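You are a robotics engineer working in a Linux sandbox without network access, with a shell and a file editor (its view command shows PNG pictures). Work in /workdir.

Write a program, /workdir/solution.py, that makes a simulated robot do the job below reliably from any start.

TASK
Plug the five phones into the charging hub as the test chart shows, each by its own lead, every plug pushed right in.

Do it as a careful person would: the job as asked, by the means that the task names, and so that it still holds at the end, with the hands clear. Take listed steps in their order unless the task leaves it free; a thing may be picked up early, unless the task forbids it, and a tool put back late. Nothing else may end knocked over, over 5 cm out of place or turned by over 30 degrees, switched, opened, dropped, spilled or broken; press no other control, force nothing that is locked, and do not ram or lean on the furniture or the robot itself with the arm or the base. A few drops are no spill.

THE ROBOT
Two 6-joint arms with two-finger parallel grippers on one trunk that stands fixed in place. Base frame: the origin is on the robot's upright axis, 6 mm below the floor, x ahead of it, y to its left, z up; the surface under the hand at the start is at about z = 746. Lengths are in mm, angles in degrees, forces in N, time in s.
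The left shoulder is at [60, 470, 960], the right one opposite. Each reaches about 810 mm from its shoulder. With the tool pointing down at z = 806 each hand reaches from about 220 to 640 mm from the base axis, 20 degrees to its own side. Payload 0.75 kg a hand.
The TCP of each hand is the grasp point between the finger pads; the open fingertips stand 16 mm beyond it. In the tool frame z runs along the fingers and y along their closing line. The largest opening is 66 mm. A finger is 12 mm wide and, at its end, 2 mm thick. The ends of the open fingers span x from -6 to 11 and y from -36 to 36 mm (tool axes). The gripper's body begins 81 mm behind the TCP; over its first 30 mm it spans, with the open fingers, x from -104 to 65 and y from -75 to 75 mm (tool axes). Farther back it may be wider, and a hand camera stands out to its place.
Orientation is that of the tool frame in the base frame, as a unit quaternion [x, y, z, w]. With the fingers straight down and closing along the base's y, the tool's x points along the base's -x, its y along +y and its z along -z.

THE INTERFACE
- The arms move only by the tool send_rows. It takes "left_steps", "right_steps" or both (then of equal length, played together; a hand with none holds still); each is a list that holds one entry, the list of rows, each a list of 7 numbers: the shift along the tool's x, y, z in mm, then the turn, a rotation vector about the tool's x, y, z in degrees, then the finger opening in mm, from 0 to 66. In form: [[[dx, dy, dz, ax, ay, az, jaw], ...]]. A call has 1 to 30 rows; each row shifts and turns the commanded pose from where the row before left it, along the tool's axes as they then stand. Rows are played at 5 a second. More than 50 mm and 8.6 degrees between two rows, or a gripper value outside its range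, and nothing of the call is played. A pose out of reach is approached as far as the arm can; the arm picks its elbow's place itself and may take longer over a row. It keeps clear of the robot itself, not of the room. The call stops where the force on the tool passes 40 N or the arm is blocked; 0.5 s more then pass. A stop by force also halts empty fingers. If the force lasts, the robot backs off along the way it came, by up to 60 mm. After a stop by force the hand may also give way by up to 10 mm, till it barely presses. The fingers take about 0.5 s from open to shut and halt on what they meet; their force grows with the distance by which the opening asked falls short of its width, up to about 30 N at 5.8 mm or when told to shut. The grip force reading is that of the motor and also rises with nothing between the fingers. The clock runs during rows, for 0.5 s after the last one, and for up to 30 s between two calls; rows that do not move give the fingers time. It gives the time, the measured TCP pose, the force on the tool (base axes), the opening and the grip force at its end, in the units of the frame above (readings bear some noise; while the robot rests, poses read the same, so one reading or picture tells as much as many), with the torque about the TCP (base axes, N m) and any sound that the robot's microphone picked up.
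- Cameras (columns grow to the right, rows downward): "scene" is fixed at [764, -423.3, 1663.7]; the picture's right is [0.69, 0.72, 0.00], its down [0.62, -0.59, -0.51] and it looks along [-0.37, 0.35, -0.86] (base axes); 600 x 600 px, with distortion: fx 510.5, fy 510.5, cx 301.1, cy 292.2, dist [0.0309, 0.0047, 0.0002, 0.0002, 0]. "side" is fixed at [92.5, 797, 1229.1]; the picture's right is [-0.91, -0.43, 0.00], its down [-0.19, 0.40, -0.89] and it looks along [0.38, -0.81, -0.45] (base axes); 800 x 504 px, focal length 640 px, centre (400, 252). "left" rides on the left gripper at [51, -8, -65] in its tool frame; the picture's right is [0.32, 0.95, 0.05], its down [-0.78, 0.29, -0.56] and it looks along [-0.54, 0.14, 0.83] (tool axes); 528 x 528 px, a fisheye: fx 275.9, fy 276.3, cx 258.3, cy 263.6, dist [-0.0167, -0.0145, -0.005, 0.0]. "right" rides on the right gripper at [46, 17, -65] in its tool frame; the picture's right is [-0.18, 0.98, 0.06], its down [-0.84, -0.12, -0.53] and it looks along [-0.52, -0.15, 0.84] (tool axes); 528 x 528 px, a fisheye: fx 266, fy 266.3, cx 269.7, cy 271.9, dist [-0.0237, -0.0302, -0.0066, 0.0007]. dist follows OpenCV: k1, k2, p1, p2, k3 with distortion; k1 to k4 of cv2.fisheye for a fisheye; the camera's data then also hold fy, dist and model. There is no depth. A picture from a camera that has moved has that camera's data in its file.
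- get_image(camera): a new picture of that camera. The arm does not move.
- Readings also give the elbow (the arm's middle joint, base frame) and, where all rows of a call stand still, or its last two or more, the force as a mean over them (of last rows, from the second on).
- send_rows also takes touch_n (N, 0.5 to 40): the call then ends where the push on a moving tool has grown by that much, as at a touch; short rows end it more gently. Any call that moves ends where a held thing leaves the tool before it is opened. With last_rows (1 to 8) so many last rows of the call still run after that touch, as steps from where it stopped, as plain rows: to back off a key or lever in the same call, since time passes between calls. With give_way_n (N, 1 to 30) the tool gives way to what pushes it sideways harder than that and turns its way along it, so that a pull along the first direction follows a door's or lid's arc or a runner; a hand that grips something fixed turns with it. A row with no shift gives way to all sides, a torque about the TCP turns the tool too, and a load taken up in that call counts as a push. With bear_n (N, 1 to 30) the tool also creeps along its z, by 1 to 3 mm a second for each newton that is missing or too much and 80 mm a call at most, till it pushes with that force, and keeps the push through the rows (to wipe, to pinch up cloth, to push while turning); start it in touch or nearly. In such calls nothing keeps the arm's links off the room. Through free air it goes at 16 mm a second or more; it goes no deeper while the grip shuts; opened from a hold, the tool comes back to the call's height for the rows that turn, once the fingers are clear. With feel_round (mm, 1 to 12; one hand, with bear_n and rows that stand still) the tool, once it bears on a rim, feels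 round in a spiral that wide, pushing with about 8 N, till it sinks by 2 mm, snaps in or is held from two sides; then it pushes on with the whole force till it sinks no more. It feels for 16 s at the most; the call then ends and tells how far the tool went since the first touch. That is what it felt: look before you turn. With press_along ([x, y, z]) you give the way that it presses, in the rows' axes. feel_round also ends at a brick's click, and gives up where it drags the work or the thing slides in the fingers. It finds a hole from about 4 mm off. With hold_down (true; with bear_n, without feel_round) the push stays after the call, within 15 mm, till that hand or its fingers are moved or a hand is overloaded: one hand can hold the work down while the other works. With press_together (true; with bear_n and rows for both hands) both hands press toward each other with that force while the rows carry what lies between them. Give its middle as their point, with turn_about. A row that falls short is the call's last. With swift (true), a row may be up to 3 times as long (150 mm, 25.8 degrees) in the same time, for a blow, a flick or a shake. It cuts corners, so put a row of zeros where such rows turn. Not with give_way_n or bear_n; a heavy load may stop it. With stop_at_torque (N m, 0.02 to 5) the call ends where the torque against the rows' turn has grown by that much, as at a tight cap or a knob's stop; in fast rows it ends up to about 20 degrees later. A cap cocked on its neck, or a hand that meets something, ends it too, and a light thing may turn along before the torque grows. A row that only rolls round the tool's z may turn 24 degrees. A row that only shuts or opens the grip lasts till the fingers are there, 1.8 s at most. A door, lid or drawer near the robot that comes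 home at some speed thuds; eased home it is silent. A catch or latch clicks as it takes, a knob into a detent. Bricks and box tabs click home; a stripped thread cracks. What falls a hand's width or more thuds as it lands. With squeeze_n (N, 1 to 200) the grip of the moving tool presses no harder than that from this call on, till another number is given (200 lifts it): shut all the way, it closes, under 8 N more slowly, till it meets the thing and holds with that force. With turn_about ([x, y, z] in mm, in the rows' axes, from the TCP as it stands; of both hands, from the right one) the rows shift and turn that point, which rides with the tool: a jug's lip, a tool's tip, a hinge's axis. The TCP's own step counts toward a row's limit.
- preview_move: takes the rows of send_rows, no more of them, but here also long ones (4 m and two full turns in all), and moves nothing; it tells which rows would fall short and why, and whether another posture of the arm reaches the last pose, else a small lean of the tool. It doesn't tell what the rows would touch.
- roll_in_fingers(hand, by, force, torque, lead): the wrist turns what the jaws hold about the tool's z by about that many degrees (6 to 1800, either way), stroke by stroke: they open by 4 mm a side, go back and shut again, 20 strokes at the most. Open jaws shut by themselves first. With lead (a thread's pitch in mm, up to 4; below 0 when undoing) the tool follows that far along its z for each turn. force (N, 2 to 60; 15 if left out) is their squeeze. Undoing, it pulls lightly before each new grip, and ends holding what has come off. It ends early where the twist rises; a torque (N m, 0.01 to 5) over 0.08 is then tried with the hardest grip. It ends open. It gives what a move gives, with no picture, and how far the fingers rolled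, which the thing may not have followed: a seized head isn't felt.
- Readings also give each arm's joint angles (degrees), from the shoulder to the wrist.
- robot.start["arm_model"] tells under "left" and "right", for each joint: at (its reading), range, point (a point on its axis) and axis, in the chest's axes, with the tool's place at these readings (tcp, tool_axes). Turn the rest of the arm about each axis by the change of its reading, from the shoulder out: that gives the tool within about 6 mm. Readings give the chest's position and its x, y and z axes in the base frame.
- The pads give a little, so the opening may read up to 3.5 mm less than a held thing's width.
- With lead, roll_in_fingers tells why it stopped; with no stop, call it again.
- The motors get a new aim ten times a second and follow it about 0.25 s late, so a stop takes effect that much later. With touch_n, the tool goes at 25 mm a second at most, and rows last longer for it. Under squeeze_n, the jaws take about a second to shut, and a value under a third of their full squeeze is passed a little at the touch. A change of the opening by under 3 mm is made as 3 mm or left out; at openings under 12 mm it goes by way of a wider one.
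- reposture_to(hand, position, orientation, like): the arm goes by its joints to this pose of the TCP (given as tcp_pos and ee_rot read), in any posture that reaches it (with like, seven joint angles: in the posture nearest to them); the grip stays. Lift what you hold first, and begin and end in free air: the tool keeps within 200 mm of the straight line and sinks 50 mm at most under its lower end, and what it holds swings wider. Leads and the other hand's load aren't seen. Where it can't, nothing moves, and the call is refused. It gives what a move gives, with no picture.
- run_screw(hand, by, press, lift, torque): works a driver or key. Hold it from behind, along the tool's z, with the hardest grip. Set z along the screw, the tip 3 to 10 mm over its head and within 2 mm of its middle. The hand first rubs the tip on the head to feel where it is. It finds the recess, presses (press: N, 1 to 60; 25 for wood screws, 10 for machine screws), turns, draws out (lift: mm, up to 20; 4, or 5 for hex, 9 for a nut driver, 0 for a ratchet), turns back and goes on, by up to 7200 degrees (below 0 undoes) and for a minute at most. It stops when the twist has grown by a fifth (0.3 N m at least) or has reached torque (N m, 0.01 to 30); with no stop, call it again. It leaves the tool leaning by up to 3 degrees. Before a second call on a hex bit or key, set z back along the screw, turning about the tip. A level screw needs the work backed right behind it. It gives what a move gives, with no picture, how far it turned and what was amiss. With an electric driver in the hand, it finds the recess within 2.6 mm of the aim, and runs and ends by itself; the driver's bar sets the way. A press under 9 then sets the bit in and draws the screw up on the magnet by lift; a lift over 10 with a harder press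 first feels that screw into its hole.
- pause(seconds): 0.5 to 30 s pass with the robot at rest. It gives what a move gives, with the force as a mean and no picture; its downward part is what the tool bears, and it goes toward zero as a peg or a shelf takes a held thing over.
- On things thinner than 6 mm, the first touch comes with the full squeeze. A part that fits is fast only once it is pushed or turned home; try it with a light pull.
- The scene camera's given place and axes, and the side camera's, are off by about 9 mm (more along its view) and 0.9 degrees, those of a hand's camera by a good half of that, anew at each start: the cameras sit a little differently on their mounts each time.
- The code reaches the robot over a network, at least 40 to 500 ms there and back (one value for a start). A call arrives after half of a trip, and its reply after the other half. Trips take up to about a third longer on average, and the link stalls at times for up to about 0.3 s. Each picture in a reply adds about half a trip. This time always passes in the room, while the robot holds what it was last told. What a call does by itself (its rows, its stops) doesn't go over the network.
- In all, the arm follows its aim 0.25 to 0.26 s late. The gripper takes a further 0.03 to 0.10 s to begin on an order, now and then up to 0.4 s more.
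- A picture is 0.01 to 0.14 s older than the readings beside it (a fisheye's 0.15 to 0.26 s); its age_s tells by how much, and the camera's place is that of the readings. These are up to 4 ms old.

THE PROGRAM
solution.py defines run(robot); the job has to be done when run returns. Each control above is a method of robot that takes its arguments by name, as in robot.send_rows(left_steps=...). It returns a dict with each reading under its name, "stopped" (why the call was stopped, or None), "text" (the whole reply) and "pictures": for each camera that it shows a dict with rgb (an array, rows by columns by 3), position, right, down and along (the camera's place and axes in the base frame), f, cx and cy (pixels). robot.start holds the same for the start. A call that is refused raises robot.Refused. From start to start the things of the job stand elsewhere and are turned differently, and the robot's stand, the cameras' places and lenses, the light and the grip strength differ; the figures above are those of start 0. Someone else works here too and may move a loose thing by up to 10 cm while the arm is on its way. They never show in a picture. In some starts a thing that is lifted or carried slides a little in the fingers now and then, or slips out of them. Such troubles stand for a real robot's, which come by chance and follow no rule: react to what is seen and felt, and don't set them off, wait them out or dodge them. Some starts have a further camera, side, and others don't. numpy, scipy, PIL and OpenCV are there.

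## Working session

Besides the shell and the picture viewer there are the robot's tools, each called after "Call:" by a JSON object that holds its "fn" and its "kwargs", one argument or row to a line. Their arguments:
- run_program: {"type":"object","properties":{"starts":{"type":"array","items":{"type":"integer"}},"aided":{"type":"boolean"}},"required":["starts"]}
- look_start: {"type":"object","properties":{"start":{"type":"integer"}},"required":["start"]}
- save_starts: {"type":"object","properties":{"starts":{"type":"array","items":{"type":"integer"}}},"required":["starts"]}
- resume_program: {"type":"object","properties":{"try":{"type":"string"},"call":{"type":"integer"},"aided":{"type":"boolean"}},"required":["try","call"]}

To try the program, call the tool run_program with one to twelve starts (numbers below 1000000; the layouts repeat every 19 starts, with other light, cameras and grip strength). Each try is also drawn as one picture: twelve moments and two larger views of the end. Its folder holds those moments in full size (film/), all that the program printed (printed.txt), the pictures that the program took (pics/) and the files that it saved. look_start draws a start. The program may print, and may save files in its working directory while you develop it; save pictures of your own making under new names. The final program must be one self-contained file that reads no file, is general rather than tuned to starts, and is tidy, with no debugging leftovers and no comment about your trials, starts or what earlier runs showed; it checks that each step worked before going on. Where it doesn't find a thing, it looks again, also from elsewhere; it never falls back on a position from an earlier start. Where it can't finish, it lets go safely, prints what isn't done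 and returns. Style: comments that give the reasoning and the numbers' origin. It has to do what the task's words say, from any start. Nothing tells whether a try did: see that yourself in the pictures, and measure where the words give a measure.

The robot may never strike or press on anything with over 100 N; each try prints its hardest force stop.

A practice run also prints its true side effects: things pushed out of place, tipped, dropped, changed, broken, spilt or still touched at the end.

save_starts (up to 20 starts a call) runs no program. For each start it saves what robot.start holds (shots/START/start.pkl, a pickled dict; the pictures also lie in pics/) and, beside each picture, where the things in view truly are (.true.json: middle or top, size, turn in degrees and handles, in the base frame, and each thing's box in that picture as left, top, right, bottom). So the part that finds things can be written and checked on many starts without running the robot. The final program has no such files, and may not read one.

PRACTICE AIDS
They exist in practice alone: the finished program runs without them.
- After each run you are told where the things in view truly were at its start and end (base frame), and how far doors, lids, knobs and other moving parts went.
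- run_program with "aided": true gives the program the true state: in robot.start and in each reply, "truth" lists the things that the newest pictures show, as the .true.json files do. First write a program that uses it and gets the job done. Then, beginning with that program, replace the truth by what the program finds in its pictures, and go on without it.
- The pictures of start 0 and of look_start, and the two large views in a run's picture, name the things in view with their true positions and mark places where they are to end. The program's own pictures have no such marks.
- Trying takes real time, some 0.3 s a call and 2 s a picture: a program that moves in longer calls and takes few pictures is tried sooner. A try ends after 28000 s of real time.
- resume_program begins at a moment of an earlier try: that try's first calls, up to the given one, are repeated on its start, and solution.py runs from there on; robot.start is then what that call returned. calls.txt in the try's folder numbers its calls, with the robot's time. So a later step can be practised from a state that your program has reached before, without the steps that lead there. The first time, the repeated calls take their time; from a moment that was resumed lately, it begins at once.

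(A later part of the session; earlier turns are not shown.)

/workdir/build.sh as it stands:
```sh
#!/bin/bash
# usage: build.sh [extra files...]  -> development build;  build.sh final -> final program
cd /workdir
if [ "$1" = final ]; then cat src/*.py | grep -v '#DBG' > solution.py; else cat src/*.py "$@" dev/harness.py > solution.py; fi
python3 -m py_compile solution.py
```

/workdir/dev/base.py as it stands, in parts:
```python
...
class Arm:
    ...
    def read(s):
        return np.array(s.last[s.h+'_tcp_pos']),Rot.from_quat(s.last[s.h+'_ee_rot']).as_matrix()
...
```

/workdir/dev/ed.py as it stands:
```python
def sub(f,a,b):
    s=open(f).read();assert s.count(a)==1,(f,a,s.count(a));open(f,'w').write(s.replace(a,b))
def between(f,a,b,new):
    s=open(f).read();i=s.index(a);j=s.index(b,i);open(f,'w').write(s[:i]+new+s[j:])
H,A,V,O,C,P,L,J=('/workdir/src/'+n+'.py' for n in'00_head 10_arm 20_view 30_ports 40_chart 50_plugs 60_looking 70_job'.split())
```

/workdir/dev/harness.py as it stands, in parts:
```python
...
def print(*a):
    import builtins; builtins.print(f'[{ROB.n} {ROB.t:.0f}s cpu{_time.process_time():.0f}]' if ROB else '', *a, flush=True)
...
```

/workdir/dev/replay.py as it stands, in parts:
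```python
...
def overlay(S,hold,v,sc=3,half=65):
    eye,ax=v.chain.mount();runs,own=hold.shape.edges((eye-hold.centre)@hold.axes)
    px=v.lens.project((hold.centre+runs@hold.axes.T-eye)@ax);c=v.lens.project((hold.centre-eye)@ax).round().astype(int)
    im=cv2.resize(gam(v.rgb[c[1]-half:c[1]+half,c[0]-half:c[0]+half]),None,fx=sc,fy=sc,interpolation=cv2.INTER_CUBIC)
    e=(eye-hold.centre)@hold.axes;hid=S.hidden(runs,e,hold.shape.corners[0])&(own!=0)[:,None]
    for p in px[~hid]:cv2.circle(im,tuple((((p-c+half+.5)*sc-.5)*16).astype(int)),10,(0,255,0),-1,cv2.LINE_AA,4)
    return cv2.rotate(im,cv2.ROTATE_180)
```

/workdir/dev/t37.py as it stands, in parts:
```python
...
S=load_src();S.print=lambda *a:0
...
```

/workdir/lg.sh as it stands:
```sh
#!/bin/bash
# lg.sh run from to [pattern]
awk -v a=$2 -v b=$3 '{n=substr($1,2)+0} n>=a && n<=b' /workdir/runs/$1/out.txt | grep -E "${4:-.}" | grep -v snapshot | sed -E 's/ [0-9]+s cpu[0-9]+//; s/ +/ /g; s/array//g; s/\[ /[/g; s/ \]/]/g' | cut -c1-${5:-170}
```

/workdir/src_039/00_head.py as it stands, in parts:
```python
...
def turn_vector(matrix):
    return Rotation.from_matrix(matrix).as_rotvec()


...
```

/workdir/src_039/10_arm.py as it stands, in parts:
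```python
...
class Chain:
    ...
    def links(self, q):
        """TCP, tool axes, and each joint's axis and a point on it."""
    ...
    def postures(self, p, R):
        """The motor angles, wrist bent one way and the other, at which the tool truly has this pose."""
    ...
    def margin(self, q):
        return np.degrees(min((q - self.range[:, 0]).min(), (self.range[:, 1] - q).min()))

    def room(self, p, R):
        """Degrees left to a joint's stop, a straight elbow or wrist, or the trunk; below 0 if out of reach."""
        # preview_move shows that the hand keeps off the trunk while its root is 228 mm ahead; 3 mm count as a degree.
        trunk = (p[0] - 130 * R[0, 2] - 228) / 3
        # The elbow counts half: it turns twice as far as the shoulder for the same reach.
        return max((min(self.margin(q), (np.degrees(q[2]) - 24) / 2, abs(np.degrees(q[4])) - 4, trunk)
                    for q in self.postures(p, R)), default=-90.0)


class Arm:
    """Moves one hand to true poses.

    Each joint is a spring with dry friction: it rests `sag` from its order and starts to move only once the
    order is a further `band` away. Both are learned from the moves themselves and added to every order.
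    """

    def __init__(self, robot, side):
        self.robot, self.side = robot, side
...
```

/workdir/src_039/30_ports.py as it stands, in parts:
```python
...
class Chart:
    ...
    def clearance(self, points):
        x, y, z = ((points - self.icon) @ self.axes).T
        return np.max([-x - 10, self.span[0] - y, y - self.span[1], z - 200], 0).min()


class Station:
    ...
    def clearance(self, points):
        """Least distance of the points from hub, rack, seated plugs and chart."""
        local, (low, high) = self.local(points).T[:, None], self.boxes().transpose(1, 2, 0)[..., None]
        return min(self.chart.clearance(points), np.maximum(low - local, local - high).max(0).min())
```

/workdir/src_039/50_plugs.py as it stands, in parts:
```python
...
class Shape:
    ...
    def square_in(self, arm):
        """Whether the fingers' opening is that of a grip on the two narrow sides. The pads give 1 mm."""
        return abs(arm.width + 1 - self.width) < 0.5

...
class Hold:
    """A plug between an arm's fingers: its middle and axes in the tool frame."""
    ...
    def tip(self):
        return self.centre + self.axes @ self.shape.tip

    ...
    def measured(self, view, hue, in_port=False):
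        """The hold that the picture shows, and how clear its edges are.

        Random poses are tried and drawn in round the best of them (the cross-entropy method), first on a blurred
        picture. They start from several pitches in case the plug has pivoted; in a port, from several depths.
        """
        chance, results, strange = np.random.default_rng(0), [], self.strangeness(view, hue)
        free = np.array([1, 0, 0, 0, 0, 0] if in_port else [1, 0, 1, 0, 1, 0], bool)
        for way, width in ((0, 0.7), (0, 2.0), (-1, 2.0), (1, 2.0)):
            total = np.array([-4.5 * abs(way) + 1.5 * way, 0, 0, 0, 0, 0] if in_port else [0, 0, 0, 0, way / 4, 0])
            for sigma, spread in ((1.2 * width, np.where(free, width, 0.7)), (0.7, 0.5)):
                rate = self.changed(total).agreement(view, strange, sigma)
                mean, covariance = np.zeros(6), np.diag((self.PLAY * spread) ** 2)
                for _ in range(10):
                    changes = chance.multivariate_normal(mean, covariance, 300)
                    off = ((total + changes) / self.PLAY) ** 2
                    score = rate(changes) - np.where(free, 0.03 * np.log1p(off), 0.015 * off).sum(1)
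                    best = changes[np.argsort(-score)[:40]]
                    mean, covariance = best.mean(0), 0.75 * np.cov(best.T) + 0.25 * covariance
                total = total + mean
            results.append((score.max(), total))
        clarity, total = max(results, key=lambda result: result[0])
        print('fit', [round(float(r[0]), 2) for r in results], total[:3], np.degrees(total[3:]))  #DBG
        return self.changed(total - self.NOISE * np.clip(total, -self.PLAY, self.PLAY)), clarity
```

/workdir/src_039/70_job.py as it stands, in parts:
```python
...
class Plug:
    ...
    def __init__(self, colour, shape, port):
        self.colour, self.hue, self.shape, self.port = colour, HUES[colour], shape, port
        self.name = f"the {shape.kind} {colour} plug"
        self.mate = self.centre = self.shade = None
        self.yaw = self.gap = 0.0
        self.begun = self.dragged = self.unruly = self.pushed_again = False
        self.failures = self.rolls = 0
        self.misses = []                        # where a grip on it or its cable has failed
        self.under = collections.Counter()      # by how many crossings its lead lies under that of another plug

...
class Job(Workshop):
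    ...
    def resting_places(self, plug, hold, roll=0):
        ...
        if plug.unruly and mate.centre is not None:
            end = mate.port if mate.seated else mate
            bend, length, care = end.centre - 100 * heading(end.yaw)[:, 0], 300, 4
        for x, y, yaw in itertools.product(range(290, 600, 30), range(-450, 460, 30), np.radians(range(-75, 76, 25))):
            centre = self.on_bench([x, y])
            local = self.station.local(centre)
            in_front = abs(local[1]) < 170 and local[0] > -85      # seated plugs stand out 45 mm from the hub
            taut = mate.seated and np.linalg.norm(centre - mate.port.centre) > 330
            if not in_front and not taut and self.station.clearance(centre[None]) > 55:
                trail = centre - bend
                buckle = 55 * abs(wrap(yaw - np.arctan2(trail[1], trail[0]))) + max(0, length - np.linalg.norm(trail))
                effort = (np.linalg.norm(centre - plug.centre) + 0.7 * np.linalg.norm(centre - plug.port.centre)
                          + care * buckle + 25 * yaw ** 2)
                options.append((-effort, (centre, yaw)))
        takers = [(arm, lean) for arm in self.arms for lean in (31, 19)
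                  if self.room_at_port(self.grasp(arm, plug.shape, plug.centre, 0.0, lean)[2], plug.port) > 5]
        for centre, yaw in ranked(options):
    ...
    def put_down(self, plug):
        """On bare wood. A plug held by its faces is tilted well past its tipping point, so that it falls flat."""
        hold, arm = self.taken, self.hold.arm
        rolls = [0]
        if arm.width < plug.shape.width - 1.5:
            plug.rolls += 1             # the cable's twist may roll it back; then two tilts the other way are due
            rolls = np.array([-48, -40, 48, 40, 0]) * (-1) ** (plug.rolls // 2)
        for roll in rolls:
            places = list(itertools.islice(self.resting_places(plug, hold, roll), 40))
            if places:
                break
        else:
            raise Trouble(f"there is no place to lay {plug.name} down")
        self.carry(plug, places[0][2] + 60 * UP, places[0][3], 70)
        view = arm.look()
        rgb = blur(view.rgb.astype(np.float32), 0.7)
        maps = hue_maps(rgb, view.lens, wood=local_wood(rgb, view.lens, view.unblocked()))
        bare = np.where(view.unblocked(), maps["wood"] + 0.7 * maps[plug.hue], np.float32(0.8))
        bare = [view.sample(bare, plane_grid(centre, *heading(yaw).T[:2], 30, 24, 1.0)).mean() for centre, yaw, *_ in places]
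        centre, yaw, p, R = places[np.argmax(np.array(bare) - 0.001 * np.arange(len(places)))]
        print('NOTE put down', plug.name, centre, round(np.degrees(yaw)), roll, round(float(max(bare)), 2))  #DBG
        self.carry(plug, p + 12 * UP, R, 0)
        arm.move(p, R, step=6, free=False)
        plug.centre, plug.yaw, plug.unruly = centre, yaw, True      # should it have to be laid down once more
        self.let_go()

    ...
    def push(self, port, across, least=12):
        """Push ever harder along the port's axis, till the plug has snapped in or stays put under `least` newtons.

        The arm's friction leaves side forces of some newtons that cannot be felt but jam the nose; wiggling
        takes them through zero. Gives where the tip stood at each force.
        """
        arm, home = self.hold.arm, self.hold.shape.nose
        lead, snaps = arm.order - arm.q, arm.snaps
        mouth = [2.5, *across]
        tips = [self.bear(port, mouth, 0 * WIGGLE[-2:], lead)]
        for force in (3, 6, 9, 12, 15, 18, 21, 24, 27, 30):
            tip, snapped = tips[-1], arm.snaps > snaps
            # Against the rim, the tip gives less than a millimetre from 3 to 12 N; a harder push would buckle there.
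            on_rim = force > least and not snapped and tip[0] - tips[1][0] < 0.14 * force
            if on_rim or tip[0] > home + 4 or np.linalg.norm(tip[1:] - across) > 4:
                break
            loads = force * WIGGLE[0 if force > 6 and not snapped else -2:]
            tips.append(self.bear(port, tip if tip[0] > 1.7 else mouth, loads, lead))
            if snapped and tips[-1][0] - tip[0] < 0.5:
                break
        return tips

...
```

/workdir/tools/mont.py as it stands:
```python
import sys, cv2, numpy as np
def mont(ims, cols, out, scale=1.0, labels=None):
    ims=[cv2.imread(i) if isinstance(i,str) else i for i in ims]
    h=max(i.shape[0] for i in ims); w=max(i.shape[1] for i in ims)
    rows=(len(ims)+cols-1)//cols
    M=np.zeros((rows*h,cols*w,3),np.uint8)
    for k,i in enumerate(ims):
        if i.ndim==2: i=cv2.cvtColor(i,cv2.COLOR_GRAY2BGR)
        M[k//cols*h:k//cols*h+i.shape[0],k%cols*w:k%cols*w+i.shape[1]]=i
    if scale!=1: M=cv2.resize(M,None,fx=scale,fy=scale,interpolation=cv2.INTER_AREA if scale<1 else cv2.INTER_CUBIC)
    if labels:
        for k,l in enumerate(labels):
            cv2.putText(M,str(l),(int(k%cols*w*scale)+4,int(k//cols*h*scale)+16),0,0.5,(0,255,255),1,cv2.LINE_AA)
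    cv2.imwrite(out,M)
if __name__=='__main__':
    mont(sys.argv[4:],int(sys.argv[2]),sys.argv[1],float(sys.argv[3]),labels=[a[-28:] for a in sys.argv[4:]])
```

```bash
cd /workdir/dev && cat t52.py | head -24; cat t57.py | head -30; sed -n 41,70p replay.py
```

```text
from replay import *
S=load_src()
def fits(run):
    class U(pickle.Unpickler):
        def persistent_load(s,i):return None
    f=open(f'/workdir/runs/{run}/fits.pkl','rb');out=[]
    while True:
        try: out.append(U(f).load())
        except EOFError: return out
if __name__=='__main__':
  ims=[];lab=[]
  for run,ns in (('033_start48',(150,543,396)),('033_start54',None),('033_start50',None),('033_start52',None),('033_start51',None),('029_start31',None)):
    w,rob=world(S,run)
    F=[f for f in fits(run) if f['by']=='insert' and f['shape'].kind=='slim']
    arm=max(w.arms,key=lambda a:abs(a.chain.mount()[0][1]))
    F=[f for f in F if f['n'] in ns] if ns else [f for f in F if f['side']==arm.side][:1]
    for f in F:
        v=views_of(S,rob,w.arms,f['n'],f['n'])[0];eye,ax=v.chain.mount()
        h=S.Hold(None,f['shape'],f['centre'],f['axes'])
        bf=lambda P:np.any([S.hidden(h.centre+P@h.axes.T,eye,(S.FINGER+[0,v.width/2,0])*[1,s,1]) for s in(1,-1)],0)
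        print(run,f['n'],eye,v.chain.given_mount[0],(~bf(h.shape.top)).sum(),len(h.shape.top))
        m=v.unblocked(0);e=cv2.morphologyEx(m,cv2.MORPH_GRADIENT,np.ones((2,2)));v.rgb=v.rgb.copy();v.rgb[e>0]=(255,0,0)
        ims.append(overlay(S,h,v,3,65));lab.append(f"{run}:{f['n']}")
  mont(ims,4,'/workdir/v/a.png',1,lab)
# in-hand fit against where the nose went in
from t52 import *
import re
from multiprocessing import Pool
S.print=lambda *a:None
def gather(d):
    run=os.path.basename(d);R=[]
    if not glob.glob(d+'/snap_*') or not os.path.exists(d+'/fits.pkl'):return R
    w,rob=world(S,run);F=[f for f in fits(run) if f['by']=='insert'];V={v.n:v for v in views_of(S,rob,w.arms,90)}
    T=open(d+'/out.txt').read().split('\n')
    for f in F:
        i=next(i for i,l in enumerate(T) if l.startswith(f"[{f['n']} ") and ' fit ' in l);P=[];ok=False
        for l in T[i+1:]:
            if re.search('fit |=====|Trying|missed',l):break
            m=re.search(r'push (\d+) \[(.*?)\]',l)
            if m:P.append([int(m[1]),*map(float,m[2].split())])
            ok|='snap' in l
        v=V[f['n']];v.truth=None
        R.append(dict(f,run=run,view=v,P=np.array(P),ok=ok))
    return R
if __name__=='__main__':
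    R=sum(Pool().map(gather,sorted(sum((glob.glob(f'/workdir/runs/{a}_*') for a in sys.argv[1:]),[]))),[])
    pickle.dump(R,open('/tmp/fits57.pkl','wb'));print(len(R),sum(r['ok'] for r in R))
    return V
def save(o,p,rob):
    class P(pickle.Pickler):
        def persistent_id(s,x):return 'rob' if x is rob else None
    with open(p,'wb') as f:P(f).dump(o)
def restore(p,rob=None):
    class U(pickle.Unpickler):
        def persistent_load(s,i):return rob
    return U(open(p,'rb')).load()
def up(v):return cv2.rotate(v.rgb[:,:,::-1].copy(),cv2.ROTATE_180)
def world(S,run,k=-1):
    rob=Replay(run);f=sorted(glob.glob(f'/workdir/runs/{run}/snap_*.pkl'),key=lambda s:int(s.split('_')[-1][:-4]))[k]
    w=restore(f,rob);w.n=int(f.split('_')[-1][:-4])
    for a in w.arms:
        V=[v for v in w.bench.views if v.side==a.side];w.bench.learn_wood(V[:14]);w.bench.learn_white(V)
    if not hasattr(w.station,'chart'):w.station.chart=S.Chart(w.station.at(340,0,178),w.station.yaw)
    for p in w.plugs:p.port.__dict__.setdefault('filled',p.__dict__.get('seated'))
    return w,rob
def gam(im):return np.clip(255*(np.clip(im,0,255)[:,:,::-1]/255.)**0.75,0,255).astype(np.uint8)
def overlay(S,hold,v,sc=3,half=65):
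    eye,ax=v.chain.mount();runs,own=hold.shape.edges((eye-hold.centre)@hold.axes)
    px=v.lens.project((hold.centre+runs@hold.axes.T-eye)@ax);c=v.lens.project((hold.centre-eye)@ax).round().astype(int)
    im=cv2.resize(gam(v.rgb[c[1]-half:c[1]+half,c[0]-half:c[0]+half]),None,fx=sc,fy=sc,interpolation=cv2.INTER_CUBIC)
    e=(eye-hold.centre)@hold.axes;hid=S.hidden(runs,e,hold.shape.corners[0])&(own!=0)[:,None]
    for p in px[~hid]:cv2.circle(im,tuple((((p-c+half+.5)*sc-.5)*16).astype(int)),10,(0,255,0),-1,cv2.LINE_AA,4)
    return cv2.rotate(im,cv2.ROTATE_180)
```

```bash
cd /workdir/dev && time python3 t57.py 035 036 039 && cp ../src/50_plugs.py /tmp/50_old.py && python3 - <<'EOF'
from ed import *
sub(P,'''((0, 0.7), (0, 2.0), (-1, 2.0), (1, 2.0)):''','''((0, 0.7), (0, 2.0), (-1, 2.0), (1, 2.0), (-2, 2.0), (2, 2.0)):''')
EOF
cat > t72.py <<'EOF'
from t58 import *
if __name__=='__main__':
    N=Pool().map(one,range(len(R)));ims=[];lab=[]
    for f,n in zip(R,N):
        old=np.degrees(S.turn_vector(f['axes'].T@f['out'][1]))[1];new=np.degrees(S.turn_vector(f['axes'].T@n[1]))[1]
        if abs(new-old)>2 or abs(old)>7 or (f['run'],f['n']) in(('039_start87',345),('035_start60',216)):
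            print(f['run'],f['n'],f['args'],f['ok'],'pitch',round(old),round(new),'clar',round(float(f['out'][2]),2),round(float(n[2]),2))
            ims.append(overlay(S,S.Hold(None,f['shape'],*n[:2]),f['view'],2,65));lab.append(f"{f['run'][-2:]}:{f['n']}")
    mont(ims[:12],6,'/workdir/v/a.png',1,lab)
EOF
time python3 t72.py
```

```text
227 212
035_start60 216 ('yellow',) False pitch -3 -3 clar 1.86 1.86
036_start66 141 ('blue',) True pitch -7 -7 clar 4.46 4.46
036_start70 224 ('white',) True pitch -9 -9 clar 3.9 3.91
039_start77 257 ('yellow',) True pitch 0 2 clar 3.52 3.53
039_start77 377 ('red',) True pitch -1 2 clar 4.17 4.19
039_start78 222 ('yellow',) True pitch 10 10 clar 4.59 4.59
039_start79 214 ('yellow',) False pitch 8 8 clar 3.92 3.95
039_start82 435 ('white',) True pitch -9 -9 clar 3.52 3.52
039_start83 236 ('yellow',) True pitch 7 7 clar 4.37 4.37
039_start83 399 ('red',) True pitch 0 -4 clar 4.3 4.33
039_start86 215 ('yellow',) True pitch -12 -12 clar 3.99 3.99
039_start86 434 ('red',) True pitch 0 2 clar 3.88 3.9
039_start87 345 ('white',) False pitch -1 -1 clar 3.15 3.19
039_start87 369 ('white',) False pitch -6 -3 clar 2.88 2.92
real	0m12.599s
user	0m20.440s
sys	0m1.578s

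real	1m15.669s
user	2m23.361s
sys	0m3.944s
```

View /workdir/v/a.png

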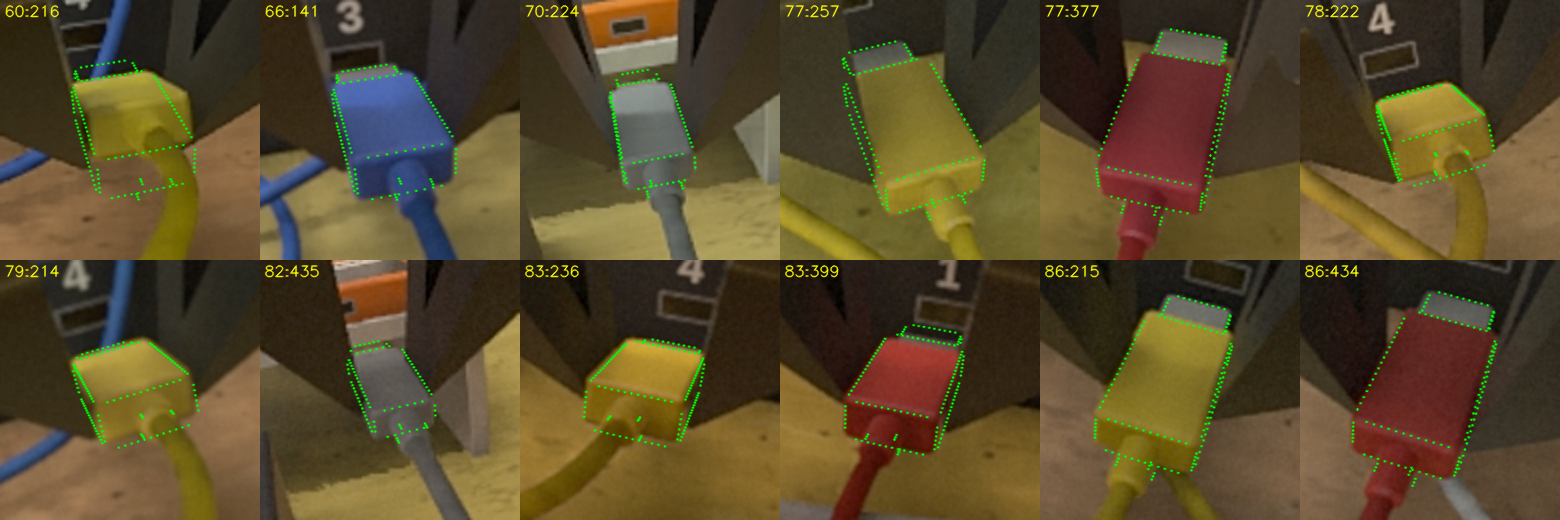

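```bash
cd /workdir/dev && cp /tmp/50_old.py ../src/50_plugs.py && python3 - <<'EOF'
from ed import *
between(A,'''        # preview_move shows that the hand keeps off''','''class Arm:''','''        rooms = [-90.0]
        for q in self.postures(p, R):
            # The robot keeps the hand's root, 130 mm behind the TCP, up to 232 mm ahead; 3 mm count as a degree.
            tcp, tool, _, _ = self.links(q)
            trunk = (tcp[0] - 130 * tool[0, 2] - 232) / 3
            # The elbow counts half: it turns twice as far as the shoulder for the same reach.
            rooms.append(min(self.margin(q), (np.degrees(q[2]) - 24) / 2, abs(np.degrees(q[4])) - 4, trunk))
        return max(rooms)


''')
sub(J,'''            if not in_front and not taut and self.station.clearance(centre[None]) > 55:''','''            in_vain = plug.unruly and np.linalg.norm(centre - plug.centre) < 70
            if not (in_front or taut or in_vain) and self.station.clearance(centre[None]) > 55:''')
sub(J,'''        """On bare wood. A plug held by its faces is tilted well past its tipping point, so that it falls flat."""
        hold, arm = self.taken, self.hold.arm
        rolls = [0]
        if arm.width < plug.shape.width - 1.5:
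''','''        """On bare wood. A plug that lay on its side, or again aslant, is tipped over, so that it falls flat."""
        hold, arm = self.taken, self.hold.arm
        rolls = [0]
        plug.slants += not plug.shape.square_in(arm)
        if arm.width < plug.shape.width - 1.5 or plug.slants > 2 and not plug.shape.square_in(arm):
''')
sub(J,'self.failures = self.rolls = 0','self.failures = self.slants = self.rolls = 0')
EOF
cd ..; ./lg.sh 039_start81 262 315 "fit|lined|push|NOTE" 110; ./lg.sh 039_start86 143 170 "fit|lined|push|NOTE" 110
```

```text
[268] fit [4.85, 4.79, 4.7, 4.64] [-1.46 -0.13 0.79] [0.81 0.73 0.66]
[270] lined [-1.6 0.58 0.3]
[271] push 0 [0.42 -0.55 -0.06] [-7.59 5.06 3.9] 11.1
[272] push 3 [0.82 -0.44 -0.04] [-11.04 4.21 5.1] 11.1
[273] push 6 [0.94 -0.22 -0.03] [-13.4 2.41 4.4] 11.1
[274] push 9 [2.32 0.18 0.23] [-13.02 1.45 4.1] 11.1
[275] push 12 [2.8 0.37 0.01] [-17.24 3.84 4.1] 11.1
[275] NOTE missed the slim white plug [1.09 0.] [2.8 0.37 0.01]
[280] fit [4.73, 4.65, 4.73, 4.65] [-0.64 -0.11 0.28] [-1.81 -1.74 0.81]
[282] lined [-2.27 0.36 0.75]
[284] lined [-2.88 2.11 0.76]
[286] lined [-1.31 2.19 0.75]
[288] lined [-2.76 -0.8 0.92]
[290] lined [-2.63 1.13 0.96]
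[291] push 0 [-0.19 0.07 1.05] [-7.16 3.79 3.1] 11.1
[292] push 3 [0.91 0.62 0.89] [-8.96 2.42 2.7] 11.1
[293] push 6 [0.91 0.72 0.89] [-10.9 3.69 1.9] 11.1
[294] push 9 [2.08 1.02 0.81] [-13.71 3.87 3.9] 11.1
[295] push 12 [2.31 1.23 0.81] [-16.53 3.84 4.6] 11.1
[295] NOTE missed the slim white plug [1.09 0.9] [2.31 1.23 0.81]
[300] fit [4.78, 4.78, 4.79, 4.78] [0.05 -0.16 0.33] [0.93 0.9 -0.05]
[302] lined [-1.92 0.22 -0.83]
[304] lined [-2.22 0.45 -0.54]
[305] push 0 [-0.29 -0.17 -0.54] [-8.55 4.68 4.3] 11.1
[306] push 3 [0.83 -0.36 -0.61] [-10.37 2.41 3.3] 11.1
[307] push 6 [1.1 -0.18 -0.56] [-14.2 3.93 6.5] 11.1
[308] push 9 [2.19 0.87 -0.47] [-13.37 4.12 2.3] 11.1
[309] push 12 [4.27 1.2 -0.45] [-11.6 0.76 0.4] 11.1
[310] push 15 [5.83 1.33 -0.57] [-17.31 1.83 4.2] 11.1
[311] push 18 [5.92 1.51 -0.58] [-20.92 2.72 3.7] 11.1
[147] fit [3.3, 3.27, 3.3, 3.27] [-0.92 0.23 -0.05] [-0.94 -3.18 -0.9]
[149] lined [-1.61 -0.62 -0.13]
[150] push 0 [-0.2 0.25 -0.14] [-7.81 -6.21 2.2] 11.2
[151] push 3 [0.97 0.27 -0.16] [-9.9 -6.04 1.6] 11.2
[152] push 6 [1.56 0.15 -0.17] [-7.94 -1.48 1.8] 11.2
[153] push 9 [2.32 0.17 -0.03] [-12.41 -2.23 1.4] 11.2
[154] push 12 [2.98 -0.07 -0.33] [-19.22 -5.81 0.6] 11.2
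[154] NOTE missed the slim blue plug [-1.16 0.] [2.98 -0.07 -0.33]
[159] fit [3.35, 3.32, 3.35, 3.25] [-0.26 0.21 0.12] [-0.76 -0.79 -0.87]
[161] lined [-1.99 -0.49 0.06]
[163] lined [-2.41 -0.16 2.]
[165] lined [-1.78 -2.36 1.22]
[167] lined [-2.24 -0.46 0.1]
[168] push 0 [-0.12 0.54 -0.26] [-6.5 -4.8 1.] 11.2
[169] push 3 [0.75 0.64 0.36] [-5.82 -1.25 -0.1] 11.2
[170] push 6 [0.92 0.33 0.16] [-10.77 -3.06 -0.8] 11.2
```

```bash
cd /workdir && cat > dev/t73.py <<'EOF'
import re,glob,sys,numpy as np,collections
np.set_printoptions(suppress=True,precision=1,linewidth=200)
OK=[];MISS=[]
for f in sorted(sum((glob.glob(f'/workdir/runs/{a}*/out.txt') for a in sys.argv[1:]),[])):
    P=[];snap=None;pend=False
    def close(miss,across=None):
        global P,snap
        if len(P)>1 and P[0][1]<4:(MISS if miss else OK).append((f.split('/')[3][-2:],np.array(P),snap,across))
        P=[];snap=None
    for l in open(f):
        m=re.search(r'push (\d+) \[([^\]]*)\]',l)
        if 'heard: snap' in l:pend=True
        if m:
            P.append([int(m[1]),*map(float,m[2].split())])
            if pend:snap=int(m[1]);pend=False
        elif 'missed' in l:close(True,np.array(re.search(r'\[([^\]]*)\]',l[l.index('missed'):])[1].split(),float))
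        elif '=====' in l:close(False)
print('snap at',collections.Counter(o[2] for o in OK))
late=[o for o in OK if o[2] and o[2]>12]
pr=np.array([o[1][4,1]-o[1][1,1] for o in late]);print(len(late),'progress',np.sort(pr)[:25])
for o in OK:
    if o[2] and o[2]>=21:print(o[0],o[1][:,1])
for r,P,s,a in MISS:
    if len(P)>4:print(r,'prog %.1f'%(P[4,1]-P[1,1]),'depth %.1f'%P[4,1],'lat',P[4,2:]-a,'spread',np.ptp(P[2:5,2:],axis=0),len(P))
EOF
python3 dev/t73.py 029 033 035 036 039
```

```text
snap at Counter({12: 245, 15: 213, 18: 81, 9: 19, 21: 12, 24: 2})
308 progress [2.2 2.2 2.2 2.2 2.2 2.2 2.2 2.3 2.3 2.3 2.4 2.4 2.4 2.5 2.5 2.5 2.5 2.5 2.5 2.5 2.6 2.6 2.6 2.6 2.6]
40 [ 2.1  2.2  2.4  4.5  5.7  6.9  8.6 10.4 10.8]
42 [ 0.8  1.5  2.8  4.   5.3  5.6  8.5 10.4 10.5]
45 [ 1.1  2.4  3.7  4.3  5.5  6.2  6.7 10.8 11.1]
48 [ 1.4  1.7  1.8  4.8  5.8  6.1  9.  11.  11.1]
49 [0.5 1.8 2.6 3.7 4.7 5.1 6.4 9.6 9.6]
53 [ 0.8  1.7  2.7  3.3  4.6  5.1  8.  10.2 10.3]
59 [ 2.5  3.1  3.8  5.4  6.6  7.3  8.1 12.  12.2]
61 [-1.3 -0.9 -0.4  1.7  5.3  6.6  9.2 11.5 11.8]
63 [ 1.6  2.6  3.   4.9  5.8  6.5  7.   9.2 11.5 11.5]
63 [-0.5 -0.4 -0.3  3.2  3.3  5.   6.7  9.4  9.4]
68 [ 0.1  1.2  2.3  3.7  4.5  6.4  7.1 10.  10. ]
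74 [-0.5 -0.3  0.9  2.7  3.2  3.8  4.5  9.2  9.2]
78 [0.6 1.1 2.2 3.3 4.7 6.  7.8 9.9 9.9]
79 [ 0.4  1.2  2.5  2.9  4.5  4.9  7.4  8.  10.  10. ]
35 prog 0.2 depth -2.6 lat [ 2.1 -3.4] spread [0.3 0.7] 5
38 prog 2.0 depth 2.1 lat [-0.8  0.1] spread [0.3 0.1] 5
38 prog 0.0 depth 2.2 lat [0.4 0.4] spread [0.1 0.4] 5
38 prog 2.0 depth 4.8 lat [-0.4  0.8] spread [0.4 0.1] 5
44 prog 0.3 depth 1.7 lat [2.3 0.1] spread [0.4 0.1] 5
44 prog 2.0 depth 0.7 lat [ 2.4 -3.5] spread [3.1 1.5] 5
44 prog 1.5 depth 1.9 lat [ 2.4 -3.6] spread [3.6 2.5] 5
44 prog 1.1 depth 2.0 lat [ 2.2 -3.6] spread [3.  2.7] 5
44 prog 1.4 depth 2.4 lat [ 2.1 -4.3] spread [2.8 3.1] 5
44 prog 1.4 depth 2.4 lat [-2.1 -3.7] spread [3.9 2.9] 5
44 prog 0.6 depth 3.2 lat [-0.3 -0.8] spread [0.8 0.6] 5
46 prog 0.8 depth 0.8 lat [ 2.2 -0.2] spread [0.3 0.1] 5
48 prog 2.2 depth 3.3 lat [-0.4 -2.4] spread [1.3 1.7] 10
48 prog 0.0 depth 0.3 lat [-2. -2.] spread [0.5 0.6] 5
48 prog 0.5 depth 1.4 lat [-1.9 -1.8] spread [1.  1.7] 5
48 prog 0.4 depth 1.3 lat [ 1.  -1.4] spread [0.3 0.1] 5
48 prog 0.5 depth 1.6 lat [-1.6 -1.9] spread [0.4 1.8] 5
48 prog 0.3 depth 1.3 lat [-2.  -1.5] spread [0.6 0.6] 5
48 prog 0.5 depth 1.4 lat [-2.5 -1.1] spread [1.  0.4] 5
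49 prog 2.0 depth 4.1 lat [-0.1  0.1] spread [0.4 0.2] 5
52 prog 0.1 depth 1.3 lat [-3.1 -0.7] spread [1.2 0.2] 5
52 prog 0.1 depth 1.6 lat [-3.3 -1.2] spread [0.8 0.2] 5
53 prog 0.5 depth 1.1 lat [ 2.5 -1.6] spread [1.1 0.4] 5
64 prog 1.6 depth 2.0 lat [ 1.3 -0.4] spread [0.4 0.2] 5
74 prog 0.2 depth -1.2 lat [-1.8 -1. ] spread [0.2 0.4] 5
80 prog 2.4 depth 2.4 lat [-8.1  1.6] spread [10.7  4.5] 5
81 prog 2.0 depth 2.8 lat [-0.7  0. ] spread [0.6 0.3] 5
81 prog 1.4 depth 2.3 lat [ 0.1 -0.1] spread [0.5 0.1] 5
82 prog 0.6 depth 1.5 lat [ 2.8 -0.6] spread [0.6 0.2] 5
84 prog 0.2 depth 1.2 lat [-2.9 -0.7] spread [0.4 0.3] 5
85 prog 0.4 depth 0.7 lat [-3.1 -2.1] spread [0.8 1. ] 5
86 prog 2.0 depth 3.0 lat [ 1.1 -0.3] spread [0.2 0.3] 5
87 prog 2.7 depth 4.1 lat [0.5 1.3] spread [0.6 2.2] 10
```

```bash
cd /workdir/dev && python3 - <<'EOF'
from ed import *
sub(J,'''            # Against the rim, the tip gives less than a millimetre from 3 to 12 N; a harder push would buckle there.
            on_rim = force > least and not snapped and tip[0] - tips[1][0] < 0.14 * force
''','''            # Against the rim, where a harder push would buckle, the tip gives under a millimetre from 3 to 12 N.
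            # In the port it gives more, and a further quarter of a millimetre at least with each newton.
            on_rim = force > least and not snapped and tip[0] - tips[1][0] < 1.15 + (force - 15) / 4
''')
EOF
cd .. && cat src/20_view.py
```

```text
# ---------------------------------------------------------------- pictures and self-calibration

def picture_pose(picture):
    axes = np.array([picture["right"], picture["down"], picture["along"]], float).T
    return np.array(picture["position"], float), Rotation.from_matrix(axes).as_matrix()


class Lens:
    """A hand camera's fisheye."""

    FIELD = 1.02        # radians off the axis that the round picture still covers

    def __init__(self, picture):
        self.given = np.array([picture["f"], picture.get("fy", picture["f"]), picture["cx"], picture["cy"]], float)
        self.k = np.array(picture["dist"], float)
        self.size = picture["rgb"].shape[1::-1]
        self.angles = np.linspace(0, 1.3, 1300)
        self.radii = self.bend(self.angles)
        self.wood = self.white = None       # how this camera shows the bench and white things
        self.correct(np.zeros(3))
        columns, rows = np.meshgrid(np.arange(self.size[0]), np.arange(self.size[1]))
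        self.pixels = np.stack([columns, rows], -1).astype(np.float32)
        inside = (np.linalg.norm(self.pixels - self.c, axis=-1) < 0.505 * self.size[0])
        self.inside = inside & (self.rays(self.pixels)[..., 2] > np.cos(self.FIELD))

    def correct(self, errors):
        self.f, self.c = self.given[:2] * (1 + errors[0]), self.given[2:] + errors[1:]

    def bend(self, angle):
        a2, k = angle * angle, self.k
        return angle * (1 + a2 * (k[0] + a2 * (k[1] + a2 * (k[2] + a2 * k[3]))))

    def project(self, points):
        across = np.hypot(points[..., 0], points[..., 1]) + 1e-9
        angle = np.arctan2(across, points[..., 2])
        radius = np.where(angle < 1.3, self.bend(angle), 3.0)       # far off the picture where the model ends
        return points[..., :2] * (radius / across)[..., None] * self.f + self.c

    def rays(self, pixels):
        flat = (pixels - self.c) / self.f
        radius = np.hypot(flat[..., 0], flat[..., 1]) + 1e-12
        angle = np.interp(radius, self.radii, self.angles)
        return np.concatenate([flat * (np.sin(angle) / radius)[..., None], np.cos(angle)[..., None]], -1)


def chroma(rgb):
    """Colour without brightness: logs of red over green and blue over green."""
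    logs = np.log(rgb + 12.0)
    return np.stack([logs[..., 0] - logs[..., 1], logs[..., 2] - logs[..., 1]], -1)


class View:
    """A picture from a hand, with the joint angles at which it was taken."""

    def __init__(self, arm, picture):
        self.chain, self.lens, self.side = arm.chain, arm.lens, arm.side
        self.rgb, self.width = np.asarray(picture["rgb"]), arm.width
        # The picture's pose has more digits than the joint readings.
        eye, axes = picture_pose(picture)
        tool = axes @ self.chain.given_mount[1].T
        q = self.chain.solve(eye - tool @ self.chain.given_mount[0], tool, arm.q)
        self.q = arm.q if q is None else q
        self.slack = np.zeros(6)        # what calibration leaves over at this posture, per joint
        self.place()

    def place(self):
        self.tcp, self.tool = self.chain.true_pose(self.q + self.slack)
        shift, axes = self.chain.mount()
        self.eye, self.axes = self.tcp + self.tool @ shift, self.tool @ axes

    def project(self, points):
        return self.lens.project((points - self.eye) @ self.axes)

    def rays(self, pixels):
        return self.lens.rays(pixels) @ self.axes.T

    def on_level(self, pixels, z):
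        rays = self.rays(pixels)
        return self.eye + rays * ((z - self.eye[2]) / np.minimum(rays[..., 2:], -0.02))

    def sample(self, image, points):
        return cv2.remap(image, self.project(points).astype(np.float32), None, cv2.INTER_LINEAR)

    def unblocked(self, margin=4):
        """Mask of the pixels that show the room and not the hand's own fingers."""
        mask = self.lens.inside.astype(np.uint8)
        eye, axes = self.chain.mount()
        shares = np.linspace(0, 1, 12)[:, None, None]
        for sense in (1, -1):
            corners = ((FINGER + [0, self.width / 2, 0]) * [1, sense, 1] - eye) @ axes
            flat = corners[:, :2] / np.maximum(corners[:, 2:], 1.0)
            hull = cv2.convexHull(flat.astype(np.float32))[:, 0]
            hull = unit(np.c_[hull, np.ones(len(hull))])
            outline = (hull + shares * (np.roll(hull, -1, 0) - hull)).transpose(1, 0, 2).reshape(-1, 3)
            cv2.fillPoly(mask, [self.lens.project(outline).round().astype(np.int32)], 0)
        return cv2.erode(mask, np.ones((2 * margin + 1,) * 2))

    def shows(self, point, margin=4):
        return bool(self.sample(self.unblocked(margin), point[None, None])[0, 0])

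    def bare_wood(self):
        """Mask of the pixels that have the bench's colour."""
        rgb = blur(self.rgb.astype(np.float32), 1.5)
        tint, level = chroma(self.lens.wood), self.lens.wood[1]
        off = (chroma(rgb) - tint) / [0.16, 0.12 + 0.25 * abs(tint[1])]
        mask = ((off ** 2).sum(-1) < 1) & (rgb[..., 1] > 0.4 * level) & self.lens.inside
        mask = cv2.morphologyEx(mask.astype(np.uint8), cv2.MORPH_CLOSE, np.ones((2, 2)))
        return cv2.erode(mask, np.ones((7, 7)))


class Bench:
    """Calibrates both arms and cameras on the grain of the bench top.

    A speck seen from two places must come out at one spot of one level plane. Thousands of such matches fix
    the joints' zeros, the cameras' mounts and the bench's height, which takes the readings' errors from
    several degrees down to about a pixel.
    """

    SLACK = np.radians([0.03, 0.03, 0.04, 0.05, 0.05, 0.06])        # scatter of single postures about the fit

    def __init__(self, arms):
        self.chains = [arm.chain for arm in arms]
        self.z = self.first_z = 742.0       # the task's figure, good to about a centimetre; fitted below
        self.views, self.matches = [], {}

    def learn_wood(self, views):
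        """The bench's colour for one camera: the median of what lies on the strip below the hands."""
        found = []
        for view in views:
            spots = view.on_level(view.lens.pixels[::4, ::4], self.z)
            rgb = view.rgb[::4, ::4].astype(np.float32)
            near = np.linalg.norm(spots - view.eye, axis=-1) < 1.4 * (view.eye[2] - self.z)
            found.append(rgb[near & (spots[..., 0] > 260) & view.lens.inside[::4, ::4] & (rgb[..., 0] > 60)])
        found = np.concatenate(found)
        views[0].lens.wood = np.median(found / (found[:, 1:2] + 1), 0) * np.median(found[:, 1] + 1)

    @staticmethod
    def learn_white(views):
        """White for one camera: its palest pixels short of glare, which are paper, labels and numbers."""
        rgb = np.concatenate([view.rgb[::2, ::2].reshape(-1, 3) for view in views])
        rgb = rgb[rgb.max(1) < 250]
        views[0].lens.white = np.median(rgb[rgb.min(1) >= np.percentile(rgb.min(1), 99.7)], 0)

    def add(self, view):
        view.wood = view.bare_wood()
        self.views.append(view)

    def footprint(self, view):
        """Which cells of a 12 mm grid over the bench this view shows as bare wood, and not too obliquely."""
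        x, y = np.meshgrid(np.arange(200, 800, 12.0), np.arange(-620, 620, 12.0))
        spots = np.stack([x, y, np.full_like(x, self.z)], -1)
        steep = np.linalg.norm(spots - view.eye, axis=-1) < 2.2 * (view.eye[2] - self.z)
        return ((view.sample(view.wood, spots) > 0) & steep).ravel().astype(np.float32)

    def match(self, a, b, coarse):
        """Lay view b over view a by way of the bench plane and find what shift is left at the specks."""
        if a.eye[2] < b.eye[2]:
            a, b = b, a                 # work at the resolution of the farther view
        shrink, half, reach = (2, 12, 20) if coarse else (1, 11, 4)
        knots = a.lens.pixels[::4, ::4] + 1.5
        spots = a.on_level(knots, self.z)
        steep = np.ones(knots.shape[:2], bool)
        for view in (a, b):
            steep &= np.linalg.norm(spots - view.eye, axis=-1) < 2.6 * (view.eye[2] - self.z)
        warp = cv2.resize(b.project(spots).astype(np.float32), a.lens.size)
        steep = cv2.resize(steep.astype(np.uint8), a.lens.size)
        closer = (a.eye[2] - self.z) / (b.eye[2] - self.z)
        greys = [np.log(view.rgb[..., :2].sum(-1, dtype=np.float32) + 10) for view in (a, b)]
        greys[1] = cv2.remap(blur(greys[1], 0.4 * closer), warp, None, cv2.INTER_CUBIC)
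        masks = [a.wood * steep, cv2.remap(b.wood, warp, None, cv2.INTER_NEAREST) * steep]
        grain = []
        for k in (0, 1):
            grey, masks[k] = (cv2.resize(image.astype(np.float32), None, fx=1 / shrink, fy=1 / shrink,
                                         interpolation=cv2.INTER_AREA) for image in (greys[k], masks[k]))
            grain.append((masked_blur(grey, masks[k], 0.9) - masked_blur(grey, masks[k], 3.5)) * masks[k])
        usable = (cv2.blur(masks[0] * masks[1], (2 * half + 1,) * 2) > 0.85).astype(np.uint8)
        specks = cv2.goodFeaturesToTrack(grain[0], 50, 0.005, 12 if coarse else 16, mask=usable, blockSize=9)
        if specks is None:
            return
        edge = half + reach
        first, second = (np.pad(image, edge) for image in grain)
        pairs = []
        for x, y in specks[:, 0].astype(int):
            patch = first[y + reach:y + reach + 2 * half + 1, x + reach:x + reach + 2 * half + 1]
            best = peak(cv2.matchTemplate(second[y:y + 2 * edge + 1, x:x + 2 * edge + 1], patch, cv2.TM_CCOEFF_NORMED))
            if best and best[1] > 0.55 and best[2] > 0.03:
                pairs.append([x, y, x + best[0][1] - reach, y + best[0][0] - reach])
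        if len(pairs) < 8:
            return
        pairs = (np.array(pairs) + 0.5) * shrink - 0.5
        here, there = a.on_level(pairs[:, :2], self.z), a.on_level(pairs[:, 2:], self.z)
        _, agree = cv2.findHomography(here[:, :2], there[:, :2], cv2.RANSAC, 0.8 * shrink)
        if agree is not None and agree.sum() >= max(8, 0.4 * len(pairs)):
            agree = agree.ravel() > 0
            self.matches.pop((b, a), None)
            self.matches[a, b] = pairs[agree, :2], b.project(there[agree])

    def link(self, views, partners, coarse=False):
        """Match each of the views with those it overlaps most; the other hand's count double, to tie the arms."""
        cover = np.array([self.footprint(view) for view in self.views])
        done = set()
        for view in views:
            shared = cover @ cover[self.views.index(view)]
            for k, other in enumerate(self.views):
                heights = sorted((view.eye[2] - self.z, other.eye[2] - self.z))
                fresh = other is not view and (other, view) not in done and shared[k] > 12
                shared[k] *= fresh * (heights[0] / heights[1]) ** 2 * (1 if other.side == view.side else 2)
            for k in np.argsort(-shared)[:partners]:
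                if shared[k] > 0:
                    done.add((view, self.views[k]))
                    self.match(view, self.views[k], coarse)

    def spot_slopes(self, view, pixels):
        """Where pixels meet the bench, and how that moves with the camera's place, turn and lens."""
        spots = view.on_level(np.stack([pixels, pixels + [0.01, 0], pixels + [0, 0.01]]), self.z)
        arm = spots[0] - view.eye
        slide = np.zeros((len(pixels), 2, 3))
        slide[:, 0, 0] = slide[:, 1, 1] = 1
        slide[:, :, 2] = -arm[:, :2] / arm[:, 2:]
        per_pixel = (spots[1:, :, :2] - spots[0, :, :2]).transpose(1, 2, 0) / 0.01
        zoom = -per_pixel @ (pixels - view.lens.c)[..., None]
        return spots[0, :, :2], np.concatenate([slide, cross(arm[:, None], slide), zoom, -per_pixel], 2)

    def camera_slopes(self, view):
        """How a view's place, turn and lens move with its arm's errors."""
        slopes = np.zeros((9, len(ERROR_SPREAD)))
        slopes[:6, ZEROS] = view.chain.jacobian(view.q + view.chain.errors[ZEROS], view.eye)
        slopes[:6, FLEX] = slopes[:6, ZEROS] * view.chain.weight(view.q)
        slopes[:3, MOUNT_SHIFT] = slopes[3:6, MOUNT_TURN] = view.tool
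        slopes[:3, BASE_SHIFT] = slopes[6:, LENS] = np.eye(3)
        slopes[:3, BASE_TILT] = cross(np.eye(3)[:2], view.eye - view.chain.points[1]).T
        slopes[3:5, BASE_TILT] = np.eye(2)
        return slopes

    def adjust(self, tolerances):
        """Gauss-Newton on all matches; each tolerance (pixels) is one round's scale for discounting bad ones."""
        size, count = len(ERROR_SPREAD), len(self.views)
        shared = 2 * size + 1
        slot = {view: np.arange(9 * k, 9 * k + 9) for k, view in enumerate(self.views)}
        for tolerance in tolerances:
            H, g, misses = np.zeros((9 * count, 9 * count)), np.zeros(9 * count), []
            for (a, b), (in_a, in_b) in self.matches.items():
                (here, Ja), (there, Jb) = self.spot_slopes(a, in_a), self.spot_slopes(b, in_b)
                miss = here - there
                Ja[:, :, 2] -= miss / (a.eye[2] - self.z)       # a miss is an angle: shrinking the scene is no gain
                pixel = np.linalg.norm(Ja[:, :, 7:], axis=(1, 2)) / np.sqrt(2)
                misses.append(np.linalg.norm(miss, axis=1) / pixel)
                weight = 1 / (1 + (misses[-1] / tolerance) ** 2) / (max(tolerance, 0.35) * pixel) ** 2
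                J = np.concatenate([Ja, -Jb], 2)
                weighted, index = (J * weight[:, None, None]).reshape(-1, 18), np.r_[slot[a], slot[b]]
                H[np.ix_(index, index)] += weighted.T @ J.reshape(-1, 18)
                g[index] += weighted.T @ miss.ravel()
            G = np.zeros((9 * count, shared + 6 * count))
            for k, view in enumerate(self.views):
                first, slopes = self.chains.index(view.chain) * size, self.camera_slopes(view)
                G[slot[view], first:first + size] = slopes
                G[slot[view], shared + 6 * k:shared + 6 * k + 6] = slopes[:, ZEROS]
                G[9 * k + 2, shared - 1] = -1
            slack = np.concatenate([view.slack for view in self.views])
            x = np.r_[self.chains[0].errors, self.chains[1].errors, self.z - self.first_z, slack]
            prior = 1 / np.r_[ERROR_SPREAD ** 2, ERROR_SPREAD ** 2, 15.0 ** 2, np.tile(self.SLACK, count) ** 2 + slack ** 2 / 9]
            H, g = G.T @ H @ G + np.diag(prior), G.T @ g + prior * x
            x -= np.linalg.solve(H, g)
            self.chains[0].errors, self.chains[1].errors = x[:size], x[size:2 * size]
            self.z = self.first_z + x[shared - 1]
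            for view, own in zip(self.views, x[shared:].reshape(-1, 6)):
                view.slack = own
                view.lens.correct(view.chain.errors[LENS])
                view.place()
        return np.median(np.concatenate(misses)) if misses else np.inf

    def calibrate(self):
        """From errors of some degrees: neighbouring views first, as they differ least, then all, then finely."""
        for chain in self.chains:
            own = [view for view in self.views if view.chain is chain]
            for a, b in zip(own, own[1:]):
                self.match(a, b, coarse=True)
        self.adjust([30, 10, 3, 1])
        self.link(self.views, 3, coarse=True)
        self.adjust([30, 10, 3, 1, 0.6])
        self.matches = {}
        self.link(self.views, 4)
        return self.adjust([2, 0.6, 0.3, 0.3])
```

```bash
cd /workdir && ./build.sh final && cat > dev/lint.py <<'EOF'
import ast,re,collections
s=open('/workdir/solution.py').read();t=ast.parse(s)
words=collections.Counter(re.findall(r'\w+',re.sub(r'""".*?"""|#[^\n]*','',s,flags=re.S)))
for n in ast.walk(t):
    if isinstance(n,(ast.FunctionDef,ast.ClassDef)) and words[n.name]<2:print('unused',n.name)
    if isinstance(n,ast.FunctionDef):
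        st={x.id for x in ast.walk(n) if isinstance(x,ast.Name) and isinstance(x.ctx,ast.Store)}|{a.arg for a in n.args.args}
        ld={x.id for x in ast.walk(n) if isinstance(x,ast.Name) and isinstance(x.ctx,ast.Load)}
        if st-ld-{'_'}:print(n.name,st-ld-{'_'})
at={x.attr for x in ast.walk(t) if isinstance(x,ast.Attribute) and isinstance(x.ctx,ast.Store)}-{x.attr for x in ast.walk(t) if isinstance(x,ast.Attribute) and isinstance(x.ctx,ast.Load)}
print('attrs',at,[w for w in words if w.isupper() and len(w)>2 and words[w]<2 and 'cv2.'+w not in s])
L=[len(l) for l in s.split('\n')];print(len(L),'>120:',sum(l>120 for l in L),max(L))
EOF
python3 dev/lint.py; ./build.sh; rm -f runs/039_start{75,77,80,82,84,85}/snap_*; cp -r src src_040; python3 -c "
import random;random.seed(1)
print([19*random.randrange(100,50000)+k for k in (0,2,3,7,9,10,11,12,13,14,15,16)])"
```

```text
camera_slopes {'self'}
grasp {'self'}
attrs {'force'} []
2189 >120: 19 139
[169195, 710659, 80468, 319511, 148722, 618802, 949441, 561595, 589944, 813252, 474597, 263337]
```

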